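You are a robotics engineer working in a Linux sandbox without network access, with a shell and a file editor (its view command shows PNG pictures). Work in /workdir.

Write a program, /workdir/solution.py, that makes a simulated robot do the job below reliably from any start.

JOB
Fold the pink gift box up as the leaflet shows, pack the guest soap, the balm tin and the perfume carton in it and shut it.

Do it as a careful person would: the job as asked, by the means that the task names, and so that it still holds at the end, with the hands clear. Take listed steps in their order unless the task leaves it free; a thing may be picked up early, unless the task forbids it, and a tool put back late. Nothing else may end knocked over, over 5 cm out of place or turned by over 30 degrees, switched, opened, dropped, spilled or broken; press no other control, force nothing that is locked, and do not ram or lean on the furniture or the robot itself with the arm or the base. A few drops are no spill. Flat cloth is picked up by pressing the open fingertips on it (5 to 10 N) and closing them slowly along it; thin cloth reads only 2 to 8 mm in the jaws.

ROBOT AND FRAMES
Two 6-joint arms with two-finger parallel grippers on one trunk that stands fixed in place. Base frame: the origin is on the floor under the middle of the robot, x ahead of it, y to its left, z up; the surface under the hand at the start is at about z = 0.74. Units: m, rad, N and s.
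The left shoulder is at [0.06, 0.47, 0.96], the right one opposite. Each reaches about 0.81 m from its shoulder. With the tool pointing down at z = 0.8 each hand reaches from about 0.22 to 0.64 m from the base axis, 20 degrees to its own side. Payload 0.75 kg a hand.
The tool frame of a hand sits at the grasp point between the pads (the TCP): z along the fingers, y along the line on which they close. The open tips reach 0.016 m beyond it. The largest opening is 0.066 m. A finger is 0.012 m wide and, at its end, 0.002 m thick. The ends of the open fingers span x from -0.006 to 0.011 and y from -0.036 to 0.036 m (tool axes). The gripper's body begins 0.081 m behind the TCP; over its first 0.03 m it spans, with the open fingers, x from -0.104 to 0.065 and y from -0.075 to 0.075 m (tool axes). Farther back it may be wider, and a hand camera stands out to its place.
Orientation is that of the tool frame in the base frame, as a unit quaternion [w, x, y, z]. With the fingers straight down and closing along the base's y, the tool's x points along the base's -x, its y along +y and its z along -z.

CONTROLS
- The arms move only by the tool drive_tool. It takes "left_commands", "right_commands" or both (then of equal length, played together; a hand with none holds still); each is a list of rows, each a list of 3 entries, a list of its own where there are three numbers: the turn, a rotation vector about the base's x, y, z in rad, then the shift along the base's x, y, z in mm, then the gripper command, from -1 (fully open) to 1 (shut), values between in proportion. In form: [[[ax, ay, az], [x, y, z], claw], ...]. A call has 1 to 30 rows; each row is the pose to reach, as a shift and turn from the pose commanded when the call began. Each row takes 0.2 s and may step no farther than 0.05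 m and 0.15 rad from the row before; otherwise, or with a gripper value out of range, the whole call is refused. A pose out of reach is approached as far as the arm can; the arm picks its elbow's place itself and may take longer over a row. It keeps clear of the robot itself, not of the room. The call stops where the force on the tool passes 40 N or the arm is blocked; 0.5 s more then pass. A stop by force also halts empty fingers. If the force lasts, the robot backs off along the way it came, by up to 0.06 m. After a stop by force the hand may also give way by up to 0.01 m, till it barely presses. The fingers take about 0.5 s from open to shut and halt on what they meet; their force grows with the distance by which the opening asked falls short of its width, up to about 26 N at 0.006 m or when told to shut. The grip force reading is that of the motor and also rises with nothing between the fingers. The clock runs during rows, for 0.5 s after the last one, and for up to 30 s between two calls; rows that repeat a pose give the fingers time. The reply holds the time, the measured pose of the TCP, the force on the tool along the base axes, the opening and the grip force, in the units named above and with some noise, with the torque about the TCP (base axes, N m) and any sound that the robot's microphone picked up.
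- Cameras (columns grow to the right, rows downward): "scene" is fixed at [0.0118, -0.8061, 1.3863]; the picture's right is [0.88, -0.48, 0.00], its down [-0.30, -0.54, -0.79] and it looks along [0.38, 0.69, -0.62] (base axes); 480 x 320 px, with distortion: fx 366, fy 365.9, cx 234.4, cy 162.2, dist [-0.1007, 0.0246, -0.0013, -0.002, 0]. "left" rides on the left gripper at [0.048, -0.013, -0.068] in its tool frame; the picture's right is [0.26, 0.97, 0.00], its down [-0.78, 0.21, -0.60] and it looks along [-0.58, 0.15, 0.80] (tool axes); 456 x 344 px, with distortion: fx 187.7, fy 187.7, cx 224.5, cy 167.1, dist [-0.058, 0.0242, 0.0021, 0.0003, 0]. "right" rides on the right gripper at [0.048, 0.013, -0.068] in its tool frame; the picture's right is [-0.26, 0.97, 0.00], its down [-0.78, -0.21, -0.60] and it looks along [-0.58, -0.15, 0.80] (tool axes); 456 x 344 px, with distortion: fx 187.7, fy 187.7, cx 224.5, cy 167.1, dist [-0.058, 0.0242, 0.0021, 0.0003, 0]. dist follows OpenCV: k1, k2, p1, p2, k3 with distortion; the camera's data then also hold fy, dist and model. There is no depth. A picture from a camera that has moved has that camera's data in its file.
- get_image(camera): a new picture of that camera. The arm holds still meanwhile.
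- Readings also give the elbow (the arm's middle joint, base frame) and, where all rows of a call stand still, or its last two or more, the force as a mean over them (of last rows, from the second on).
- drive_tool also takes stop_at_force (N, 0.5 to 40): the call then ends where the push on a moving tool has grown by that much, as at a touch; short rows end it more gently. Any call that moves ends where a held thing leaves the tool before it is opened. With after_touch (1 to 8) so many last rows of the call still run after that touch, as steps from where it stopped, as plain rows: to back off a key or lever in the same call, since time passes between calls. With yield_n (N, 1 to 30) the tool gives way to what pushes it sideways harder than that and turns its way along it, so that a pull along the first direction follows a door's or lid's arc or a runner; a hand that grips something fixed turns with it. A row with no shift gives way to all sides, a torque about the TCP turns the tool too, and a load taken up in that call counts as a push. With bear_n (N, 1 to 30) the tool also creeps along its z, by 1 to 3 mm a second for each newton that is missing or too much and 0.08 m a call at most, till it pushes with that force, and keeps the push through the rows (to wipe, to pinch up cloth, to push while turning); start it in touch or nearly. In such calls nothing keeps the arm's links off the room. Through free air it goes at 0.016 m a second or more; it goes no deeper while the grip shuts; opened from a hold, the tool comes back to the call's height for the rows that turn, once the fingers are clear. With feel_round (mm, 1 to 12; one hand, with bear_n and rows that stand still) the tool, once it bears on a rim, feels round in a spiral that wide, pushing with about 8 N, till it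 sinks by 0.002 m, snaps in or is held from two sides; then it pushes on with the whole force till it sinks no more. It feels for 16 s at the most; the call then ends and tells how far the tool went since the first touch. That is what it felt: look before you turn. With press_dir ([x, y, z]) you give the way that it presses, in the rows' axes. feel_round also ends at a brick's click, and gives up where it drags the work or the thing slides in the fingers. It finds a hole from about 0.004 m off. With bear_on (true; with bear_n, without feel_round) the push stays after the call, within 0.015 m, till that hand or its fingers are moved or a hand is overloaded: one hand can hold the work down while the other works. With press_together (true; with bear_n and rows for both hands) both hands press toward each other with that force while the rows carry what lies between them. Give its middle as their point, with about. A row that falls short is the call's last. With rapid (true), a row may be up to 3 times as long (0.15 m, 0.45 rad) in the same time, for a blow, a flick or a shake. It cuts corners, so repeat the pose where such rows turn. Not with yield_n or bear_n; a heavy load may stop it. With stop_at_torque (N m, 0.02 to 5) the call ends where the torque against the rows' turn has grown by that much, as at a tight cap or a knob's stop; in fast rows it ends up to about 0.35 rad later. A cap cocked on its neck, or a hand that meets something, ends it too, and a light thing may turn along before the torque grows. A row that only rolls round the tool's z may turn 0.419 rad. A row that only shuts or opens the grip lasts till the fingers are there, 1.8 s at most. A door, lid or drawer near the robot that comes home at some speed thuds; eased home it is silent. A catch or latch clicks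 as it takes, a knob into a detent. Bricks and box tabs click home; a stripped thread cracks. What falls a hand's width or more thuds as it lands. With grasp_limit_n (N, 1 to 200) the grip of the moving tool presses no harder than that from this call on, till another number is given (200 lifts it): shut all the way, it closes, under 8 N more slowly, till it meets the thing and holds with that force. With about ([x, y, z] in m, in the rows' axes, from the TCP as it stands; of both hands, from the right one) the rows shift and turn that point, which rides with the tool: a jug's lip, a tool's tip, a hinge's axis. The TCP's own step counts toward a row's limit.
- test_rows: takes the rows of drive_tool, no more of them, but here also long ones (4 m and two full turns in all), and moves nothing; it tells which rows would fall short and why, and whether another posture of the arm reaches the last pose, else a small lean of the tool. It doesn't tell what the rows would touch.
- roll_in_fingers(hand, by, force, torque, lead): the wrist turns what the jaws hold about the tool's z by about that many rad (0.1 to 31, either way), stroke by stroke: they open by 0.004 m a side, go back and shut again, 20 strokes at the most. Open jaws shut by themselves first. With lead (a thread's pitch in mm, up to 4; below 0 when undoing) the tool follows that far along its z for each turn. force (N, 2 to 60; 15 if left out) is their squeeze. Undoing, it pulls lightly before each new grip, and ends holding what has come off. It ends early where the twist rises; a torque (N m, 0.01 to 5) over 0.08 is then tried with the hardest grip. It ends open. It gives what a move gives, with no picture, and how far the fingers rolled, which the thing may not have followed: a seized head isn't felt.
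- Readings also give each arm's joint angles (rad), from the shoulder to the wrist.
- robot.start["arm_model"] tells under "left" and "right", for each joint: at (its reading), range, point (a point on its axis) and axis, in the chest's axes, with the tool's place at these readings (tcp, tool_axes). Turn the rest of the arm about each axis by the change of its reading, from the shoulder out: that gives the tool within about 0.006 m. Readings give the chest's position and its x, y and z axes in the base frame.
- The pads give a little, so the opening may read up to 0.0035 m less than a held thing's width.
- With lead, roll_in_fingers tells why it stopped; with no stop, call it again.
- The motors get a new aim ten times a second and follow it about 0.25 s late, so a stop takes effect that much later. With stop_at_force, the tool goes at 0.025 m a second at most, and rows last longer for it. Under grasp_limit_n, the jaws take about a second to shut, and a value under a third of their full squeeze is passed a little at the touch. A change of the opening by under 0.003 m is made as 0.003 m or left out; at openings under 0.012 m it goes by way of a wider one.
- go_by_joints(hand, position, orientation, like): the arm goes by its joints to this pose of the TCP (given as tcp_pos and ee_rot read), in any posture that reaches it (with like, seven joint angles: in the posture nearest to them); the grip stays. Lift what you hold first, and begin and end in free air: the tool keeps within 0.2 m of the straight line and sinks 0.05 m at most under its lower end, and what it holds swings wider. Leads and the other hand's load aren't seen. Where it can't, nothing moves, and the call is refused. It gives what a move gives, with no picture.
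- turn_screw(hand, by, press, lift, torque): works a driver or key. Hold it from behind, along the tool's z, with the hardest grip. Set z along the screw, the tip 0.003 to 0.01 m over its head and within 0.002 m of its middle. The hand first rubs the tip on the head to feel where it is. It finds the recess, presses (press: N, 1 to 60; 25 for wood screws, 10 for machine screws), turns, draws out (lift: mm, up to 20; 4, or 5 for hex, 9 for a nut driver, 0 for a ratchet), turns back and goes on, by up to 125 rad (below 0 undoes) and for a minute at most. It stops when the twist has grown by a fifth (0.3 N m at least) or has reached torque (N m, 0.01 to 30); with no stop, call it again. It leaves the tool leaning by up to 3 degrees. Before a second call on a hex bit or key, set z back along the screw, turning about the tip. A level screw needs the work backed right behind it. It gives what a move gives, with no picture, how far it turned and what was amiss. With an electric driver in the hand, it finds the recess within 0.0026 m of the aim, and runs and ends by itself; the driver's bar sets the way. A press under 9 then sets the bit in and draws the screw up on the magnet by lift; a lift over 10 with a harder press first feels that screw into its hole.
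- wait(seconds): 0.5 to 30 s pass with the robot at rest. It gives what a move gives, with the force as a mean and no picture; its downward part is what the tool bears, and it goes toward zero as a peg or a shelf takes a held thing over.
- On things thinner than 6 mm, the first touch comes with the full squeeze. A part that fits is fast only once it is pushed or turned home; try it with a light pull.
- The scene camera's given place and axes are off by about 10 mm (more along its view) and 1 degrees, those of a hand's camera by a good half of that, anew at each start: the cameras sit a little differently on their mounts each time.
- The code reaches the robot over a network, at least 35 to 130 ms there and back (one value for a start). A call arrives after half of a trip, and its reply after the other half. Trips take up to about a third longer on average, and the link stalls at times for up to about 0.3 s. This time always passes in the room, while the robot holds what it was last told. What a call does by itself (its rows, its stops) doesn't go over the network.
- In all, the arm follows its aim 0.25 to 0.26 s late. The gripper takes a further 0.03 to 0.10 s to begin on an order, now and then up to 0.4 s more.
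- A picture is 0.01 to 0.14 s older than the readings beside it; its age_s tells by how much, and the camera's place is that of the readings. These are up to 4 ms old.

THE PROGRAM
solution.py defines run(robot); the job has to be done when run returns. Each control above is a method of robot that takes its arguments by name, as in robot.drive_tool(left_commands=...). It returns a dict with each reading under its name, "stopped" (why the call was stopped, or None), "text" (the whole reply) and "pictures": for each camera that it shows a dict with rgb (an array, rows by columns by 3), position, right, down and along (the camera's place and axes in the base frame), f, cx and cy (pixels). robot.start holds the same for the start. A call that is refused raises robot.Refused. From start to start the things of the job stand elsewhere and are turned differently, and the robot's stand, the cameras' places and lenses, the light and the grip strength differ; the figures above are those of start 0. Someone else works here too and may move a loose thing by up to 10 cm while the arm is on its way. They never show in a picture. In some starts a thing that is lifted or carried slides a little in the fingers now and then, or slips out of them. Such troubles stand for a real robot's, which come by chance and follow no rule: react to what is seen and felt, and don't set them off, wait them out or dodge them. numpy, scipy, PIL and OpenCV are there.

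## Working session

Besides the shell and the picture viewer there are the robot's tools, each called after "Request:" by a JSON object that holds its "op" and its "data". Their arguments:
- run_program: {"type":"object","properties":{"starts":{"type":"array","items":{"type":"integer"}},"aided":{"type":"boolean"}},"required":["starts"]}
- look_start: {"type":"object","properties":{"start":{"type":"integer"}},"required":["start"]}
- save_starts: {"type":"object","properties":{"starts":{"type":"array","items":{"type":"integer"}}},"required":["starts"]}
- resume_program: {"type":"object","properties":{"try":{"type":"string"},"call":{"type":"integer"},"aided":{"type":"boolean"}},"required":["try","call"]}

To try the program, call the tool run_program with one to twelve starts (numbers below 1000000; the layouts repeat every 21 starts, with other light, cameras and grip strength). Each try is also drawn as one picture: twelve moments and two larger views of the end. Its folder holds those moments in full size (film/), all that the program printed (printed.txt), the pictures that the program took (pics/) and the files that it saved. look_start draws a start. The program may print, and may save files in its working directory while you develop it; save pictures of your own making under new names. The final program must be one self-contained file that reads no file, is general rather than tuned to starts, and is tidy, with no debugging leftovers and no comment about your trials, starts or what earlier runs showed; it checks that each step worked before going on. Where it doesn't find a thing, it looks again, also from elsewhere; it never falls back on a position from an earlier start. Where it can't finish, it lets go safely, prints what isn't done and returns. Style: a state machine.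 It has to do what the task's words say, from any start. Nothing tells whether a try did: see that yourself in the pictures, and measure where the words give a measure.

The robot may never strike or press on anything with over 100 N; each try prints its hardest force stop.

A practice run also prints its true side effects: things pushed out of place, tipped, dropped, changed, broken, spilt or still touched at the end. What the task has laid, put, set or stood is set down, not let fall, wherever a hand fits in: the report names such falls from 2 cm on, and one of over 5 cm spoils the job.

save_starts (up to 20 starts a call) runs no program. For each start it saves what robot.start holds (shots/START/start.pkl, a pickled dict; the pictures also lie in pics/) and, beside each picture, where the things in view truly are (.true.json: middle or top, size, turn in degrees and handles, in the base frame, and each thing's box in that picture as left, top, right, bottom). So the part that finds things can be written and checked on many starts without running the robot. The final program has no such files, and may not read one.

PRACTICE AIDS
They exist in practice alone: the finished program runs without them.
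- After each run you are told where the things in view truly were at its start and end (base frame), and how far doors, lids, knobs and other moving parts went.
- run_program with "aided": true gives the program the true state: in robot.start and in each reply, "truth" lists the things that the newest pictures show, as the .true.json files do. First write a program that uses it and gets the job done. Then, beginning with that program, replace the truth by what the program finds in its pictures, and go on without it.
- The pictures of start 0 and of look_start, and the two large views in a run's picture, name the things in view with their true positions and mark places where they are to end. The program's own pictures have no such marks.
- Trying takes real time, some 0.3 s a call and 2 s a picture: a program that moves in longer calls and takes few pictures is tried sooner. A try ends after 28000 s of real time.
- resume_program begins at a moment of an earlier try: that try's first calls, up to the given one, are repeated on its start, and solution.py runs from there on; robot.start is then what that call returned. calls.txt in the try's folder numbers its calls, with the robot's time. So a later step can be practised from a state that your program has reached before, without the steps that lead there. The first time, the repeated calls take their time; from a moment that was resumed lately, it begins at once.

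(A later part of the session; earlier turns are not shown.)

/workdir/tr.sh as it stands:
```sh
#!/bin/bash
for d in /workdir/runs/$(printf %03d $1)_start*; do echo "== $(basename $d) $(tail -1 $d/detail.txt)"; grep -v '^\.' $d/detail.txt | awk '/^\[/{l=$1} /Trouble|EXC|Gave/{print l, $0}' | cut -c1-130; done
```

```bash
cd /workdir && cp sol_065.py solution.py && ./tr.sh 74
```

```text
== 074_start126 calls 473 pics 136 cpu 14 clock 984.3
[469] Gave up: 6 tries failed at folding the flap. Not done: folding the box, packing the guest soap, packing the perfume carton, 
== 074_start127 calls 506 pics 153 cpu 15 clock 1041.9
== 074_start131 calls 565 pics 166 cpu 17 clock 1154.8
== 074_start132 calls 529 pics 158 cpu 16 clock 1119.5
== 074_start136 calls 569 pics 165 cpu 17 clock 1153.2
[479] Trouble at 'pack': stopped in row 8 (left hand): the held thing left the tool; the commanded pose is now the measured one
== 074_start138 calls 465 pics 137 cpu 14 clock 957.6
[461] Gave up: 6 tries failed at folding the left wing. Not done: folding the box, packing the guest soap, packing the perfume car
== 074_start140 calls 514 pics 152 cpu 16 clock 1044.3
[439] Trouble at 'pack': stopped in row 8 (right hand): the held thing left the tool; the commanded pose is now the measured one
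== 074_start142 calls 532 pics 158 cpu 15 clock 1086.1
[226] Trouble at 'hook': the edge of the top slipped off the finger
== 074_start146 calls 521 pics 156 cpu 16 clock 1098.9
```

```bash
cd /workdir && cat src/00_head.py src/10_arm.py src/20_model.py
```

```text
"""Fold a flat gift box, pack three gifts in it and shut it, with two arms.

Lengths are in mm, forces in N and angles in degrees, except joint angles (rad).
The world frame is the robot's base frame raised to the table top. The box frame has
its origin under the middle of the box's floor, x along the long side and y toward the lid.
"""
from collections import Counter, namedtuple
from contextlib import suppress
from itertools import product
from typing import NamedTuple

import cv2
import numpy as np
from numpy.linalg import norm
from scipy.ndimage import map_coordinates
from scipy.spatial import ConvexHull, cKDTree
from scipy.spatial.transform import Rotation


class Trouble(Exception):
    """A step went wrong; it can be tried again after a new look."""


class GiveUp(Exception):
    """The job can't be finished."""


# ---------------------------------------------------------------- geometry

def V(*values):
    return np.array(values, float)


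ZERO, UP = V(0, 0, 0), V(0, 0, 1)
TABLE = V(0, 0, 740)


def cs(degrees):
    """Cosine and sine."""
    return np.cos(np.radians(degrees)), np.sin(np.radians(degrees))


def wrap(degrees, period=360):
    return (degrees + period / 2) % period - period / 2


def unit(v):
    return v / (norm(v, axis=-1, keepdims=True) + 1e-9)


def about(axis, radians):
    """Rotation matrices about the x (0), y (1) or z (2) axis."""
    i, j = (axis + 1) % 3, (axis + 2) % 3
    R = np.zeros(np.shape(radians) + (3, 3))
    R[..., axis, axis] = 1
    R[..., i, i] = R[..., j, j] = np.cos(radians)
    R[..., j, i] = np.sin(radians)
    R[..., i, j] = -R[..., j, i]
    return R


def Ry(degrees):
    return about(1, np.radians(degrees))


def Rz(degrees):
    return about(2, np.radians(degrees))


def rot(vector):
    """The matrix of a rotation vector."""
    return cv2.Rodrigues(np.asarray(vector, float))[0]


def rotvec(R):
    return Rotation.from_matrix(R).as_rotvec()


def aim(azimuth, tilt, roll=0):
    """Tool axes with the fingers tilted from straight down toward an azimuth."""
    return Rz(azimuth) @ Ry(180 - tilt) @ Rz(roll)


def placed(points, place):
    """Points of a thing in the world when it stands at (x, y, yaw); place may be many."""
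    place = np.asarray(place, float)
    return points @ Rz(-place[..., 2]) + (place * V(1, 1, 0))[..., None, :]


class Pose(NamedTuple):
    """A hand's position, axes, opening and the force that its fingertips exert."""
    p: np.ndarray
    R: np.ndarray
    width: float = 0
    force: np.ndarray = ZERO

    def at(self, place):
        """This pose, given in the frame of a thing, when the thing stands at (x, y, yaw)."""
        place = np.asarray(place, float)
        R = Rz(place[..., 2])
        return Pose(R @ self.p + place * V(1, 1, 0), R @ self.R, self.width, R @ self.force)

    def shifted(self, shift):
        return self._replace(p=self.p + shift)

    def raised(self, height):
        return self.shifted(height * UP)

    def opened(self, width):
        return self._replace(width=width)

    def pushing(self, x=0, y=0, z=0):
        return self._replace(force=V(x, y, z))


# ---------------------------------------------------------------- arms

UPPER_ARM, FOREARM, HAND = 305.9, 300.0, 199.7
ELBOW_CRANK = V(0, 0.196, -0.196, 0, 0, 0)
JOINT_RANGE = V((-3.0, -1.6, 0.1, -3.0, 0.12, -3.0), (3.0, 1.39, 2.85, 3.0, 2.18, 3.0))
STIFFNESS = V(50, 280, 280, 60, 120, 25) * 1000        # N mm per rad
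# How far each joint must be commanded past its aim when it moves down or up.
LAG = V((-3, -33, -16, -4, -5, -4), (3, -4.5, 0, 4, 4, 4)) / 1000
FULL_OPEN, JAW_STEP = 66, 3.1
TIP = 16.5      # from the tool's point to the fingertips
SLIP = "the held thing left the tool"

Row = namedtuple("Row", "joints width force")
Order = namedtuple("Order", "joints width row")


class Arm:
    """Kinematics, calibration and commanded state of one arm."""

    def __init__(self, name, start):
        self.name = name
        self.side = side = 1 if name == "right" else -1
        self.shoulder = V(60, -470 * side, 960) - TABLE
        self.sign = V(side, 1, 1, side, 1, side)
        self.offset = np.zeros(6)               # true joint angles less their readings
        self.mount_error = np.zeros(6)          # the camera's turn and shift on the hand
        w, x, y, z = start[name + "_ee_rot"]
        R = Rotation.from_quat([x, y, z, w]).as_matrix()
        eye, axes = camera_pose(start["pictures"][name])
        self.mount = R.T @ (eye + TABLE - 1000 * V(*start[name + "_tcp_pos"])), R.T @ axes
        self.read(start)
        self.jaws = self.width
        self.restart(self.joints)

    def read(self, reply):
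        if self.name + "_width" in reply:
            angles = np.delete(reply[self.name + "_joint angles"], 2)
            self.joints = angles * self.sign + ELBOW_CRANK
            self.width = 1000 * reply[self.name + "_width"]

    def restart(self, joints):
        """Take these angles as the commanded ones."""
        self.row = Row(joints, self.jaws, ZERO)
        self.sent, self.lag = joints, np.zeros(6)

    def chain(self, q):
        """Elbow, wrist, tool position, tool axes and joint axes at the angles q."""
        q = np.moveaxis(q, -1, 0)
        upper = about(2, q[0]) @ about(1, q[1])
        fore = upper @ about(1, q[2]) @ about(2, q[3])
        R = fore @ about(1, q[4]) @ about(2, q[5])
        elbow = self.shoulder + UPPER_ARM * upper[..., 2]
        wrist = elbow + FOREARM * fore[..., 2]
        axes = UP, upper[..., 1], upper[..., 1], fore[..., 2], fore[..., 1], R[..., 2]
        return elbow, wrist, wrist + HAND * R[..., 2], R, axes

    def nominal(self, joints):
        """The tool's position and axes at these angles."""
        return self.chain(joints)[2:4]

    def pose(self):
        """Where the hand truly is."""
        return Pose(*self.nominal(self.joints + self.offset), self.width)

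    def goal(self):
        """Where the hand was last told to be, without the force."""
        return Pose(*self.nominal(self.row.joints + self.offset), self.row.width)

    def eye_in_hand(self, error):
        return self.mount[0] + error[3:], rot(np.radians(error[:3])) @ self.mount[1]

    def eye(self, joints):
        """True place and axes of the hand's camera at these readings."""
        p, R = self.nominal(joints + self.offset)
        eye, axes = self.eye_in_hand(self.mount_error)
        return p + R @ eye, R @ axes

    def solve(self, p, R):
        """Readings at which the tool truly has this pose, and their room (rad) to the limits."""
        x, y, z = np.moveaxis(p - HAND * R[..., 2] - self.shoulder, -1, 0)
        c = (x * x + y * y + z * z - UPPER_ARM ** 2 - FOREARM ** 2) / (2 * UPPER_ARM * FOREARM)
        waist, elbow = np.arctan2(y, x), np.arccos(np.clip(c, -1, 1))
        shoulder = np.arctan2(np.hypot(x, y), z) - np.arctan2(
            FOREARM * np.sin(elbow), UPPER_ARM + FOREARM * np.cos(elbow))
        M = about(1, -shoulder - elbow) @ about(2, -waist) @ R
        q = np.stack([waist, shoulder, elbow, np.arctan2(M[..., 1, 2], M[..., 0, 2]),
                      np.arccos(np.clip(M[..., 2, 2], -1, 1)),
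                      np.arctan2(M[..., 2, 1], -M[..., 2, 0])], -1) - self.offset
        room = np.minimum(q - JOINT_RANGE[0], JOINT_RANGE[1] - q).min(-1)
        return q, np.minimum(room, 0.99 - c)

    def loaded(self, row):
        """The joint aims at which the soft joints exert the row's force."""
        elbow, wrist, p, R, axes = self.chain(row.joints + self.offset)
        pivots = V(self.shoulder, self.shoulder, elbow, wrist, wrist, wrist)
        return row.joints + np.cross(axes, p + TIP * R[:, 2] - pivots) @ row.force / STIFFNESS

    def pace(self, way, step):
        """How many rows each leg of a way takes."""
        way = [self.goal()._replace(force=self.row.force), *way]
        return [1 + int(max(norm(b.p - a.p) / step, norm(b.force - a.force) / 4,
                            norm(rotvec(b.R @ a.R.T)) / 0.1,
                            np.abs(self.solve(b.p, b.R)[0] - self.solve(a.p, a.R)[0]).max() / 0.2))
                for a, b in zip(way, way[1:])]

    def rows(self, way, counts):
        """Rows that take the tool in straight lines through the poses."""
        rows, start = [self.row], self.goal()
        for pose, count in zip(way, counts):
            last, end = rows[-1], self.solve(pose.p, pose.R)[0]
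            for t in np.arange(1, count + 1) / count:
                R = self.nominal(last.joints + (end - last.joints) * t + self.offset)[1]
                joints, room = self.solve(start.p + (pose.p - start.p) * t, R)
                if room < 0:
                    raise Trouble(f"the {self.name} hand can't reach {pose.p.round()}")
                rows.append(Row(joints, last.width + (pose.width - last.width) * t,
                                last.force + (pose.force - last.force) * t))
            start = pose
        return rows[1:]

    def orders(self, rows):
        """What to send so that the arm follows the rows in spite of its friction.

        The jaws are quicker than the arm, so their orders come a row late; they
        also make no step that is smaller than JAW_STEP.
        """
        orders, width, before = [], self.jaws, self.row
        for row in rows:
            target = self.loaded(row)
            change = target - self.loaded(before)
            self.lag = np.where(change > 3e-4, LAG[1], np.where(change < -3e-4, LAG[0], self.lag))
            rest = abs(before.width - rows[-1].width)
            if len(orders) == len(rows) - 1:
                width = row.width
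            elif abs(before.width - width) > JAW_STEP and not 1e-6 < rest < JAW_STEP:
                width = before.width
            orders.append(Order(target + self.lag, width, row))
            before = row
        return orders

    def shift(self, start, end):
        """Turn and shift of the tool between two sets of commanded angles."""
        (p0, R0), (p1, R1) = self.nominal(start), self.nominal(end)
        return rotvec(R1 @ R0.T), p1 - p0


class Rig:
    """Moves the arms to true poses and takes pictures."""

    def __init__(self, robot):
        self.robot, self.clicks, self.casts = robot, 0, {}
        self.right, self.left = self.arms = Arm("right", robot.start), Arm("left", robot.start)

    def call(self, tool, **arguments):
        """Call one of the robot's controls and take in its readings."""
        try:
            reply = getattr(self.robot, tool)(**arguments)
        except self.robot.Refused as refusal:
            raise Trouble(f"{tool} was refused: {refusal}") from None
        for arm in self.arms:
            arm.read(reply)
        self.clicks += str(reply.get("heard")).count("click")
        return reply

    def picture(self, arm=None):
        """A view from a hand or the scene camera; a camera's first one tells its colour cast."""
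        name = arm.name if arm else "scene"
        picture = self.call("get_image", camera=name)["pictures"][name]
        view = View(picture, arm, self.casts.get(name))
        self.casts.setdefault(name, view.cast)
        return view

    def command(self, arm, joints):
        """Set the arm's commanded pose outright; gives the reason of a stop, if any."""
        p, R = arm.nominal(joints)
        x, y, z, w = Rotation.from_matrix(R).as_quat().tolist()
        reply = self.call("go_by_joints", hand=arm.name, position=((p + TABLE) / 1000).tolist(),
                          orientation=[w, x, y, z],
                          like=np.insert((joints - ELBOW_CRANK) * arm.sign, 2, 0).tolist())
        arm.sent = joints
        return reply["stopped"] or ""

    def mend(self, stop, moved):
        """A stop makes the robot drop its commands: give them anew after a slip, else give way."""
        for _ in range(5):
            if SLIP in stop:
                stop = max(self.command(arm, arm.sent) for arm in self.arms)
        if stop:
            for arm in self.arms if "force" in stop or SLIP in stop else moved:
                arm.restart(arm.joints)
            raise Trouble(stop)

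    def jump(self, arm, pose):
        """Go to a pose by the joints."""
        stop = self.command(arm, arm.solve(pose.p, pose.R)[0])
        arm.restart(arm.sent)
        self.mend(stop, [arm])

    def move(self, ways, step=25, abreast=False, carrying=False, **options):
        """Take each arm of ways through its poses, by step mm a row; abreast, pose by pose."""
        paces = {arm: arm.pace(way, step) for arm, way in ways.items()}
        rows = {arm: arm.rows(way, np.max([*paces.values()], 0) if abreast else paces[arm])
                for arm, way in ways.items()}
        count = max(map(len, rows.values()))
        orders = {arm: arm.orders(r + r[-1:] * (count - len(r))) for arm, r in rows.items()}
        queue, last = [], {arm: arm.sent for arm in ways}
        for i in range(count):
            shifts = [arm.shift(last[arm], orders[arm][i].joints) for arm in ways]
            parts = 1 + int(max(max(norm(turn) / 0.14, norm(way) / 46) for turn, way in shifts))
            for t in np.arange(1, parts + 1) / parts:
                queue.append({arm: o[i]._replace(joints=last[arm] + (o[i].joints - last[arm]) * t)
                              for arm, o in orders.items()})
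            last = {arm: orders[arm][i].joints for arm in ways}
        while queue:
            del queue[:self.send(queue[:30], carrying, options)]

    def send(self, queue, carrying, options):
        """Play up to 30 rows; tell how many of them were played."""
        arms = list(queue[0])
        commands = {
            arm.name + "_commands": [
                [v.tolist() for v in arm.shift(arm.sent, orders[arm].joints)]
                + [float(np.clip(1 - 2 * orders[arm].width / FULL_OPEN, -1, 1))]
                for orders in queue]
            for arm in arms}
        reply = self.call("drive_tool", **commands, **options)
        stop = reply["stopped"] or next((key for key in reply if "out of reach" in key), "")
        played = len(queue)
        if stop:
            played = min(played, next((int(w) for w in stop.split() if w.isdigit()), played)) or 1
        for arm in arms:
            arm.sent, arm.jaws, arm.row = queue[played - 1][arm]
        self.mend(stop, arms)
        if stop and carrying:
            raise Trouble(stop)
        return played


# ---------------------------------------------------------------- the things

CARD = 3.0              # the card's thickness
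DOUBLE_WALL = 11.5      # the locked front wall is no thicker than this
# Where the creases lie in the flat blank, and how deep the panels beyond them are.
SIDE_X, WALL_Y, WALL, EAR_Y = 86.5, 56.5, 41.3, 53.3
TOP_Y, INNER_Y = -97.8, -104.5
LID_Y, FLAP_Y, FLAP = 97.5, 200.7, 32.3
WING_X, WING = 82.3, 32.7

# A panel's corners in the flat blank run anticlockwise; its crease joins the last to the first.
Panel = namedtuple("Panel", "name parent corners")


def cut_panels():
    """The panels of the blank; "top" and "inner" are those that roll over the front wall."""
    def whole(half):
        return half + [(-x, y) for x, y in half[::-1]]

    panels = [
        ("floor", None, whole([(SIDE_X, -WALL_Y), (SIDE_X, WALL_Y)])),
        ("front", "floor", whole([(-86.7, -WALL_Y), (-86.7, TOP_Y)])),
        ("top", "front", whole([(-82.5, TOP_Y), (-82.5, INNER_Y)])),
        ("inner", "top", whole([(-82.3, INNER_Y), (-82, -142.5), (-65, -142.5), (-63, -145.5),
                                (-32, -145.5), (-30, -142.5)])),
        ("back", "floor", whole([(86.6, WALL_Y), (86.6, LID_Y)])),
        ("lid", "back", whole([(WING_X, LID_Y), (WING_X, FLAP_Y)])),
        ("flap", "lid", whole([(77.2, FLAP_Y), (65.5, 233)]))]
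    paired = [
        ("side", "floor", [(SIDE_X, -EAR_Y), (127.8, -EAR_Y), (127.8, EAR_Y), (SIDE_X, EAR_Y)]),
        ("front ear", "side", [(90, -EAR_Y), (90, -105.4), (115.8, -105.4), (125.8, -84.7),
                               (125.8, -EAR_Y)]),
        ("back ear", "side", [(125.8, EAR_Y), (125.8, 82.5), (115.6, 102.4), (90, 102.4),
                              (90, EAR_Y)]),
        ("wing", "lid", [(WING_X, 103.3), (95.4, 109.7), (106.4, 123.6), (115, 140.4),
                         (115, 181.4), (WING_X, 193.9)])]
    for (name, parent, corners), end in product(paired, (1, -1)):
        panels.append(((name, end), (parent, end) if parent == "side" else parent,
                       [(end * x, y) for x, y in corners[::end]]))
    return [Panel(name, parent, V(*[(x, y, CARD / 2) for x, y in corners]))
            for name, parent, corners in panels]


def edge_samples(spacing=4.0):
    """Points along the panels' edges: their panel, flat position and edge direction."""
    samples = []
    for index, panel in enumerate(PANELS):
        for a, b in zip(panel.corners, np.roll(panel.corners, -1, 0)):
            count = int((norm(b - a) - 2) / spacing)
            samples += [(index, a + (b - a) * (k + 0.75) / (count + 0.5), unit(b - a))
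                        for k in range(count)]
    return [np.array(column) for column in zip(*samples)]


PANELS = cut_panels()
PANEL_INDEX = {panel.name: index for index, panel in enumerate(PANELS)}
EDGE_PANEL, EDGE_POINT, EDGE_ALONG = edge_samples()


def spoken(name):
    return name if isinstance(name, str) else ("right " if name[1] > 0 else "left ") + name[0]


def sprung_back(angle):
    """The angle at which a crease comes to rest after it was folded this far."""
    return 0.575 * min(angle, 172) - 9


class Box:
    """The box's place (x, y, yaw) and the angle of each crease, by its panel's name."""

    def __init__(self, values):
        self.values = np.zeros(len(PANELS) + 2)
        self.values[:len(values)] = values

    def __getitem__(self, name):
        return self.values[PANEL_INDEX[name] + 2]

    def __setitem__(self, name, angle):
        self.values[PANEL_INDEX[name] + 2] = angle

    def update(self, angles):
        for name, angle in angles.items():
            self[name] = angle

    @property
    def place(self):
        return self.values[:3]

    def moved(self, place):
        return Box(np.r_[place, self.values[3:]])

    def frames(self):
        """For each panel the turn and shift that take it from the flat blank into the world."""
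        turns, shifts = [Rz(self.values[2])], [V(*self.values[:2], 0)]
        for panel, angle in zip(PANELS[1:], np.radians(self.values[3:])):
            parent, pivot = PANEL_INDEX[panel.parent], panel.corners[0]
            turns.append(turns[parent] @ rot(np.sign(pivot - panel.corners[-1]) * angle))
            shifts.append(shifts[parent] + (turns[parent] - turns[-1]) @ pivot)
        return np.array(turns), np.array(shifts)

    def polygons(self):
        return [panel.corners @ R.T + t for panel, R, t in zip(PANELS, *self.frames())]

    def edges(self):
        """The edge samples in the world, and their panels' axes."""
        turns, shifts = self.frames()
        turns = turns[EDGE_PANEL]
        return np.einsum("nij,nj->ni", turns, EDGE_POINT) + shifts[EDGE_PANEL], turns


Gift = namedtuple("Gift", "name width length height")
SOAP = Gift("guest soap", 42, 66, 19)
CARTON = Gift("perfume carton", 34, 78, 20)
TIN = Gift("balm tin", 44, 44, 19)
GIFTS = SOAP, CARTON, TIN


def gift_corners(gift):
    """The rim of a gift's underside and top in its own frame."""
    if gift is TIN:
        rim = np.transpose(cs(np.arange(0, 360, 20)))
    else:
        rim = V((-1, -1), (1, -1), (1, 1), (-1, 1))
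    return V(*[(x * gift.width / 2, y * gift.length / 2, z)
               for z in (0, gift.height) for x, y in rim])


# The leaflet's board: its foot lies on its own y axis and it leans back toward its x.
LEAFLET = V((0, 210, 0), (0, -210, 0), (134, -210, 265), (134, 210, 265))
# The edge of the platform that carries the arms.
PLATFORM_X, PLATFORM_Z = 177, 93
```

```bash
cd /workdir && cat src/40_plan.py src/45_poses.py src/47_stages.py
```

```text
# ---------------------------------------------------------------- room to work

# Balls (x, y, z, radius in the tool frame) that hold the rail, body, cameras and open fingers.
HAND_BALLS = V(*[(0, y, -80, 28) for y in (-48, -24, 0, 24, 48)],
               (-5, 0, -115, 38), (0, 0, -160, 35), (0, 0, -200, 42),
               (-88, 0, -110, 32), (-50, 0, -118, 15), (50, 13, -72, 15), (50, -13, -72, 15),
               (7, 30, -42, 19), (7, -30, -42, 19), (3, 0, 0, 15))


def hand_balls(pose):
    return HAND_BALLS[:, :3] @ np.swapaxes(pose.R, -1, -2) + pose.p[..., None, :]


def beyond(*gaps):
    """The distance from a solid, given the distances beyond its faces; below 0 inside."""
    return norm(np.maximum(gaps, 0), axis=0) + np.minimum(np.max(gaps, 0), 0)


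def off_platform(points):
    return beyond(points[..., 0] - PLATFORM_X, points[..., 2] - PLATFORM_Z)


def viewpoint(arm, target, distance, tilt=35, spin=0, lean=0, ahead=0):
    """The pose in which the camera sees the target between the fingertips, or ahead of them."""
    R = aim(90 * arm.side, tilt, (90 + spin) * arm.side) @ Ry(lean)
    eye = arm.mount[0]
    return Pose(target - R @ (eye + distance * Ry(-ahead) @ unit(TIP * UP - eye)), R, FULL_OPEN)


class Room:
    """The table's outline and the leaflet's place."""

    def __init__(self, table=None, leaflet=None):
        self.table, self.leaflet = table, leaflet

    def on_table(self, points):
        """How far inside the table's edge the points lie."""
        return -(points[..., :2] @ self.table[:, :2].T + self.table[:, 2]).max(-1)

    def off_leaflet(self, points):
        if self.leaflet is None:
            return np.full(points.shape[:-1], np.inf)
        x, y, z = np.moveaxis((points - self.leaflet * V(1, 1, 0)) @ Rz(self.leaflet[2]), -1, 0)
        depth, half, height = LEAFLET[3]
        off_face = (z * depth - x * height) / np.hypot(depth, height)
        return beyond(off_face, np.abs(y) - half, z - height)

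    def free(self, points):
        """How far the spots under the points are from the table's edge and the leaflet."""
        return np.minimum(self.on_table(points), self.off_leaflet(points * V(1, 1, 0)))

    def margin(self, arm, pose):
        """The room (mm) that a hand has in a pose; a joint near its limit counts as little room."""
        joints, room = arm.solve(pose.p, pose.R)
        balls = hand_balls(pose)
        gaps = np.minimum(off_platform(balls), self.off_leaflet(balls)) - HAND_BALLS[:, 3]
        return np.minimum(gaps.min(-1), np.minimum(200 * room + 8, 130 * (joints[..., 4] - 0.15)))


# ---------------------------------------------------------------- hand poses in the box frame

LEADING, TRAILING = 1, -1


def touch(arm, point, azimuth, tilt, width=0, force=ZERO, finger=0, roll=90, lean=0):
    """The pose that has a fingertip (or the middle between the two) at a point."""
    R = aim(azimuth, tilt, roll * arm.side) @ Ry(lean)
    tip = V(2.5 - 5 * np.sign(lean), arm.side * finger * (width / 2 + 1), TIP)
    return Pose(V(*point) - R @ tip, R, width, V(*force))


class Leaf(NamedTuple):
    """A panel that lies flat, and how the hands go about raising it."""
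    name: object
    hinge: tuple        # a point on its crease
    depth: float        # from the crease to the edge
    azimuth: float      # the way the hand comes, over the edge to the crease
    width: float        # the opening of that hand while it swings the panel
    hold: tuple         # where the other hand pins the card down, and its tilt
    lean: float = 0     # sideways, of the swinging hand, for the sake of its reach
    levers: tuple = ((7, 20), (15, 26))     # inset of the inner tip and angle of each lift

    def point(self, out, up):
        return V(*self.hinge, up) - out * V(*cs(self.azimuth), 0)

    def sight(self):
        """The point to look at in order to measure the panel."""
        return V(*self.hinge, 10) * V(0.33, 0.7, 1)

    def pin(self, arm, slope=0):
        """The fingertips stand on the card, which may slope up from the back wall's crease."""
        x, y, tilt = self.hold
        point = V(x, WALL_Y, 4) + (y - WALL_Y) * V(0, *cs(slope))
        return touch(arm, point, self.azimuth + 180, tilt - 0.6 * slope)

    def lever(self, arm, inset, tilt, width):
        """The leading tip stands inside the hinge, the trailing one beyond the edge."""
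        return touch(arm, self.point(-inset, 3), self.azimuth, tilt, width, ZERO, LEADING)

    def wedge(self, arm, out, up, push_in=0, push_up=0, tilt=42):
        """The trailing tip of the slanted hand is this far out from the hinge and up."""
        force = V(*cs(self.azimuth), 0) * push_in + push_up * UP
        return touch(arm, self.point(out, up), self.azimuth, tilt, self.width, force, TRAILING,
                     lean=self.lean)

    def under(self, arm, angle, radius, force, tilt):
        """The trailing tip pushes on the underside of the panel, raised by an angle."""
        c, s = cs(angle)
        out, up = radius * c + 2 * s, 1.5 + radius * s - 2 * c
        return self.wedge(arm, out, up, force * s, force * c, tilt)


def side_leaf(end):
    return Leaf(("side", end), (SIDE_X * end, 0), WALL, azimuth=90 + 90 * end, width=60,
                hold=(-42 * end, 0, 36))


def wing_leaf(end, lean):
    return Leaf(("wing", end), (WING_X * end, 152), WING, azimuth=90 + 90 * end, width=40,
                hold=(-24 * end, 116, 38), lean=lean)


TOP_LEAF = Leaf("top", (0, TOP_Y), 44.7, azimuth=90, width=50, hold=(0, -70, 44),
                levers=((1, 22), (8, 28)))
FLAP_LEAF = Leaf("flap", (0, FLAP_Y), FLAP, azimuth=-90, width=40, hold=(0, 120, 40))


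def side_point(end, angle, up, y):
    """A point on a side wall that stands at an angle."""
    c, s = cs(angle)
    return V(end * (SIDE_X + up * c), y, 1.5 + up * s)


def side_grip(arm, end, angle):
    return touch(arm, side_point(end, angle, 22, 20), 90 + 90 * end, 6 if angle < 80 else 2)


def ear_grip(arm, end, way, angle, side_angle=80):
    """The fingers pinch the front (way -1) or back (way 1) ear, turned in by an angle."""
    (c, s), (side_c, side_s) = cs(angle), cs(side_angle)
    point = side_point(end, side_angle, 22, way * (EAR_Y + 41 * c))
    return touch(arm, point + 41 * s * V(-end * side_s, 0, side_c), 90 + 90 * end,
                 min(90 - side_angle, 12), roll=arm.side * end * way * (90 - angle))


def ear_squeeze(arm, end, angle, spare=0):
    """The jaws span the corner between a side wall and its back ear, turned in by an angle."""
    c, s = cs(90 - angle / 2)
    point = V(end * SIDE_X, EAR_Y, 24) + (28 * c - 8) * V(-end * s, -c, 0)
    width = 56 * s + 3 * c + spare
    return touch(arm, point, 90 + 90 * end, 2, width, roll=-arm.side * end * angle / 2)


def floor_pin(arm, end):
    """The fingertips pin the floor down while the other hand works at an end."""
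    return touch(arm, (-22 * end, 24, 4), 90 * end - 90, 38)


def brace(end, width, height=4, force=0):
    """One tip stands on the floor of the box; the other finger draws a side wall upright."""
    R = Ry(-6 * end) @ aim(-90, 27)
    tip = V(5, -np.sign(R[0, 1]) * end * (width / 2 + 1), TIP)
    return Pose(V(44 * end, 14, height) - R @ tip, R, width, -force * UP)


def nip(arm, angle, width=0, up=32, force=0, bend=76):
    """The fingers pinch the standing inner wall while the front wall is raised by an angle."""
    (c, s), (c2, s2) = cs(angle), cs(angle + bend)
    point = -40, -WALL_Y - WALL * c - up * c2, 1.5 + WALL * s + up * s2
    return touch(arm, point, 90, 90 - 0.8 * angle - bend, width, force * V(0, s, c))


def before_front(arm, y, z, tilt=50):
    return touch(arm, (0, y, z), 90, tilt, 64, ZERO, TRAILING)


def front_push(arm, angle, force):
    """The trailing tip pushes on the outer face of the front wall, raised by an angle."""
    c, s = cs(angle)
    pose = before_front(arm, -WALL_Y - 29 * c - 2.5 * s, 1.5 + 29 * s - 2.5 * c,
                        np.interp(angle, (20, 80), (50, 58)))
    return pose.pushing(0, force * s, force * c)


def span(arm, trailing, leading):
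    """The pose that has the two tips at two points that lie along the box's y."""
    _, y, z = leading - trailing
    tilt = max(np.degrees(np.arctan2(z, arm.side * y)), 0)
    return touch(arm, trailing, 90 * arm.side, tilt, np.hypot(y, z) - 2, ZERO, TRAILING)


def front_roll(arm, dip, height, gap=0, out=24):
    """One tip holds the front wall up; the other lies on the inner wall, which dips by an angle."""
    (c, s), (top_c, top_s) = cs(dip), cs(min(dip, 0))
    return span(arm, V(0, -59, height), V(0, -WALL_Y + 6.7 * top_c + out * c + (2 + gap) * s,
                                          42.8 - 6.7 * top_s - out * s + (2 + gap) * c))


def front_grip(arm, tip=0):
    """The fingers pinch the finished front wall, with the box tipped forward by an angle."""
    c, s = cs(tip)
    return touch(arm, (0, -58 + 5 * c - 24 * s, 5 * s + 24 * c), 90, 3 + tip)


def lid_point(back, lid, out, off=2.5):
    """A point off the lid's outer face, and the direction into that face."""
    (c, s), (c2, s2) = cs(back), cs(back + lid)
    normal = V(0, -s2, c2)
    return V(0, WALL_Y + 41 * c + out * c2, 1.5 + 41 * s + out * s2) - off * normal, normal


def behind_lid(arm, y, z):
    return touch(arm, (0, y, z), -90, 50)


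def lid_push(arm, back, lid, out=56, width=0, force=0, off=2.5):
    """The leading tip pushes on the lid's outer face, at these angles of back wall and lid."""
    point, (_, y, z) = lid_point(back, lid, out, off)
    tilt = np.interp(back + lid, (65, 98, 115, 140), (55, 60, 60, 46))
    return touch(arm, point, -90, tilt, width, force * V(0, y, max(z, 0)), LEADING)


def lid_pull(arm, back):
    """The tips lie on the inner face of the lid, which is in line with the back wall."""
    return touch(arm, lid_point(back, 0, 45, -2.5)[0], -90, 20)


def straddle(arm, lid, x=0, out=56):
    """One tip holds the back wall up; the other lies on the lid."""
    return span(arm, V(x, 59.5, np.interp(lid, (65, 90), (32, 20))),
                lid_point(90, lid, out)[0] + V(x, 0, 0))


def rim_hold(arm, y=-41, z=48):
    """The flat of the fingers lies on top of the front wall."""
    return touch(arm, (0, y, z), 90, 68, 30, roll=0)


def before_flap(arm, y, z):
    return touch(arm, (0, y, z), 90, 60)


def flap_push(arm, lid, flap, force=0, off=2.5):
    """The tips push on the flap's outer face, at these angles of lid and flap."""
    c, s = cs(90 + lid + flap)
    normal = V(0, -s, c)
    point = lid_point(90, lid, FLAP_Y - LID_Y, 0)[0] + 19 * V(0, c, s) - off * normal
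    return before_flap(arm, *point[1:]).pushing(*force * normal)


# Where each gift is to lie in the box, turned as the hand needs it.
BERTH = {SOAP: V(-47, 3, 0), TIN: V(3, 3, 50), CARTON: V(49, 3, 0)}


def gift_grip(arm, lean=15, cant=0):
    """A grip across a gift's width, in its own frame, leaning about the jaws' line or canted."""
    R = aim(90 * arm.side, lean) @ about(0, np.radians(cant))
    return Pose((10 + 0.2 * abs(cant)) * UP - R @ V(2.5, 0, TIP - 3), R)


# ---------------------------------------------------------------- where the work is done

# The hands work on what faces them, so the box is turned between the stages of the job.
Stage = namedtuple("Stage", "box poses lean")


def facing(arm, yaw):
    """Which end of the box (the sign of its x) points toward an arm."""
    return arm.side if wrap(yaw) < 0 else -arm.side


def swing_poses(arm, other, leaf):
    """The poses that tell whether the hands have room to swing a panel over."""
    return [(arm, leaf.wedge(arm, leaf.depth + 10, 0)), (arm, leaf.wedge(arm, leaf.depth + 10, 70)),
            (arm, leaf.wedge(arm, -0.6 * leaf.depth, 15, tilt=25)), (other, leaf.pin(other))]


def flat_leaf_poses(arm, other, leaf):
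    """The telling poses for a panel that has to be prised off the table."""
    return swing_poses(arm, other, leaf) + [(arm, leaf.lever(arm, 14, -23, 56)),
                                            (arm, leaf.lever(arm, 6, 3, 56).raised(60))]


def lid_leaf_poses(arm, other, leaf):
    """The telling poses for a panel of the sloping lid."""
    return swing_poses(arm, other, leaf) + [(other, leaf.pin(other, 30).raised(55))]


def end_poses(arms, yaw, lean):
    """The telling poses for the sides and ears or, given a lean of the hands, for the wings."""
    poses = []
    for arm, other in (arms, arms[::-1]):
        end = facing(arm, yaw)
        if lean is None:
            poses += flat_leaf_poses(arm, other, side_leaf(end))
            poses += [(arm, ear_grip(arm, end, way, a)) for way in (1, -1) for a in (0, 160)]
        else:
            poses += lid_leaf_poses(arm, other, wing_leaf(end, lean))
            poses += [(arm, ear_squeeze(arm, end, angle)) for angle in (76, 172)]
            poses.append((other, floor_pin(other, end)))
        if end < 0:
            poses.append((arm, side_grip(arm, end, 70 if lean is None else 88)))
    return poses


def front_poses(right, left):
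    """The telling poses for the front wall."""
    return flat_leaf_poses(right, left, TOP_LEAF) + [
        (right, nip(right, 38)), (right, before_front(right, -135, 10)),
        (right, front_roll(right, -22, 30, 10, 20)), (left, side_grip(left, -1, 70)),
        (left, brace(1, 60, 75)), (left, brace(-1, 60))]


def lid_poses(right, left):
    """The telling poses for the flap, the back wall, packing and shutting."""
    return lid_leaf_poses(left, right, FLAP_LEAF) + [
        (right, front_grip(right).raised(50)), (right, rim_hold(right, -80, 53)),
        (right, before_flap(right, -95, 80)), (left, behind_lid(left, 250, 12)),
        (left, straddle(left, 90)), (left, side_grip(left, -1, 88))] + [
        (arm, gift_grip(arm).at(BERTH[gift]).raised(55))
        for arm, gift in ((left, SOAP), (left, TIN), (right, CARTON))]


def plan_stage(room, box, choices):
    """The best place for the box among the choices (yaw, poses, lean, handicap)."""
    corners = np.vstack(box.moved(ZERO).polygons())
    best = -np.inf, None
    for yaw, poses, lean, handicap in choices:
        yaws = range(yaw - 28, yaw + 29, 7)
        places = V(*product(range(260, 500, 10), range(-120, 121, 15), yaws))
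        feet = np.vstack([corners[:4]] + [pose.p for _, pose in poses if pose.p[2] < 45])
        margins = [room.margin(arm, pose.at(places)) for arm, pose in poses]
        margins += [room.off_leaflet(placed(corners, places)).min(1),
                    room.on_table(placed(feet, places)).min(1) + 10,
                    off_platform(placed(corners, places)).min(1) + 35]
        score = (np.minimum(np.min(margins, 0), 30) - 0.15 * np.abs(places[:, 2] - yaw) - handicap
                 - 0.01 * norm(places[:, :2] - box.place[:2], axis=1))
        if score.max() > best[0]:
            best = score.max(), Stage(box.moved(places[score.argmax()]), poses, lean)
    if best[0] < -15:
        raise GiveUp("there is no room to work on the box")
    return best[1]


def plan_stages(room, arms, blank):
    """Where the box is to lie for its sides, front, back ears, back wall, wings and lid."""
    sides = plan_stage(room, blank, [
        (yaw, end_poses(arms, yaw, None), 0, 0.2 * abs(wrap(yaw - blank.place[2])) - 15)
        for yaw in (-90, 90)])
    box = Box(sides.box.values)
    for name in product(("side", "front ear", "back ear"), (1, -1)):
        box[name] = 70
    front = plan_stage(room, box, [(0, front_poses(*arms), 0, 0)])
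    box = Box(front.box.values)
    for name in ("front", "top", "inner"):
        box[name] = 90
    ends = plan_stage(room, box, [
        (yaw, end_poses(arms, yaw, lean), lean, handicap)
        for yaw, lean, handicap in ((-90, -7, 0), (-90, -15, 3), (90, 0, 6))])
    lid = plan_stage(room, box, [(0, lid_poses(*arms), 0, 0)])
    return [sides, front, ends, lid, ends, lid]


def route(room, box, goal):
    """Places that lead the box to a goal and keep it off the leaflet and on the table."""
    change = np.r_[goal[:2] - box.place[:2], wrap(goal[2] - box.place[2])]
    count = 2 + int(max(norm(change[:2]) / 20, abs(change[2]) / 8))
    points, floor = box.moved(ZERO).edges()[0][::5], PANELS[0].corners
    detours = V(*product(range(-60, 61, 10), range(-60, 61, 10), [0]))
    places = []
    for t in np.arange(1, count) / count:
        tries = box.place + change * t + detours
        gap = np.minimum(room.off_leaflet(placed(points, tries)).min(1),
                         room.on_table(placed(floor, tries)).min(1) + 25)
        merit = 2 * np.minimum(gap, min(25, 100 * t)) - norm(detours, axis=1)
        places.append(tries[merit.argmax()])
    return places + [box.place + change]


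def drag_poses(room, arms, places):
    """For each hand, the poses that keep its fingertips on one spot of the sliding blank."""
    def poses(arm, y, tilt):
        spot = V(0, y, 4) + Rz(-(places[0, 2] + places[-1, 2]) / 2) @ V(0, -78 * arm.side, 0)
        return [touch(arm, tip, 75 * arm.side, tilt) for tip in placed(V(spot), places)[:, 0]]

    def margin(ways):
        return min(20, *[room.margin(arm, pose) for arm in arms for pose in ways[arm]])

    return max(({arm: poses(arm, y, tilt) for arm in arms}
                for tilt, y in product((28, 38, 15), (40, 0, 80, -40, 120))), key=margin)


def swept(room, box, stage):
    """Points that the box and the low parts of the hands cover on the way to a stage and in it."""
    places = [box.place] + route(room, box, stage.box.place)
    points = placed(box.moved(ZERO).edges()[0][::3], places)
    balls = np.array([hand_balls(pose.at(stage.box.place)) for _, pose in stage.poses])
    rims = balls[:, :, None] + HAND_BALLS[:, 3, None, None] * Rz(np.arange(0, 360, 45))[..., 0]
    low = rims[balls[..., 2] - HAND_BALLS[:, 3] < 28]
    return np.vstack([points.reshape(-1, 3), low.reshape(-1, 3)])[:, :2]


def turned_alike(gift, place):
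    """The places that look the same as this one."""
    return place + np.outer(np.arange(0, 360, 15 if gift is TIN else 180), UP)


def gift_room(keep_out, gift, places):
    """How far a gift at each of the places is from the points in the tree keep_out."""
    spine = V(*[(0, y * (gift.length - gift.width) / 2, 0) for y in (-1, 0, 1)])
    return keep_out.query(placed(spine, places)[..., :2])[0].min(-1) - 0.65 * gift.width


def carry_room(room, arm, grip, places):
    """The room that a hand has for bringing a gift to each of the places."""
    pose = grip.at(places)
    return np.minimum(room.margin(arm, pose), room.margin(arm, pose.raised(130)))


def choose_grip(room, arm, gift, place, goal=None):
    """The least slanted grip that has room, if possible at the goal too, and its frame."""
    places, choices = turned_alike(gift, place), []
    for lean, cant in product((15, 0, -15, 30, -30), (0, 8, -8, 16, -16)):
        grip = gift_grip(arm, lean, cant)
        pose = grip.at(places)
        margin = np.minimum(room.margin(arm, pose), room.margin(arm, pose.raised(70)))
        merit = (np.minimum(margin, 22) - 0.5 * abs(cant) - 0.1 * abs(lean - 15)
                 - np.abs(arm.solve(pose.p, pose.R)[0][:, 5]))
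        if goal is not None:
            merit += 12 * (carry_room(room, arm, grip, goal) > 10)
        choices.append((merit.max(), grip, places[merit.argmax()]))
    return max(choices, key=lambda choice: choice[0])[1:]


def choose_spot(room, keep_out, arm, grip, gift, place, others):
    """A place nearby where the gift is out of the way and easy to pick up again."""
    spots = V(*product(range(240, 680, 20), range(-560, 561, 20), range(0, 360, 45)))
    gaps = [gift_room(keep_out, gift, spots), room.free(placed(gift_corners(gift), spots)).min(1)]
    gaps += [carry_room(room, arm, pose, spots) for pose in (grip, gift_grip(arm))]
    gaps += [norm(spots[:, :2] - other[:2], axis=1) - 60 for other in others]
    pose = grip.at(spots)
    merit = (np.minimum(np.min(gaps, 0), 45) - 0.03 * norm(spots[:, :2] - place[:2], axis=1)
             - 2 * np.abs(arm.solve(pose.p, pose.R)[0][:, 5]))
    return spots[merit.argmax()]
```

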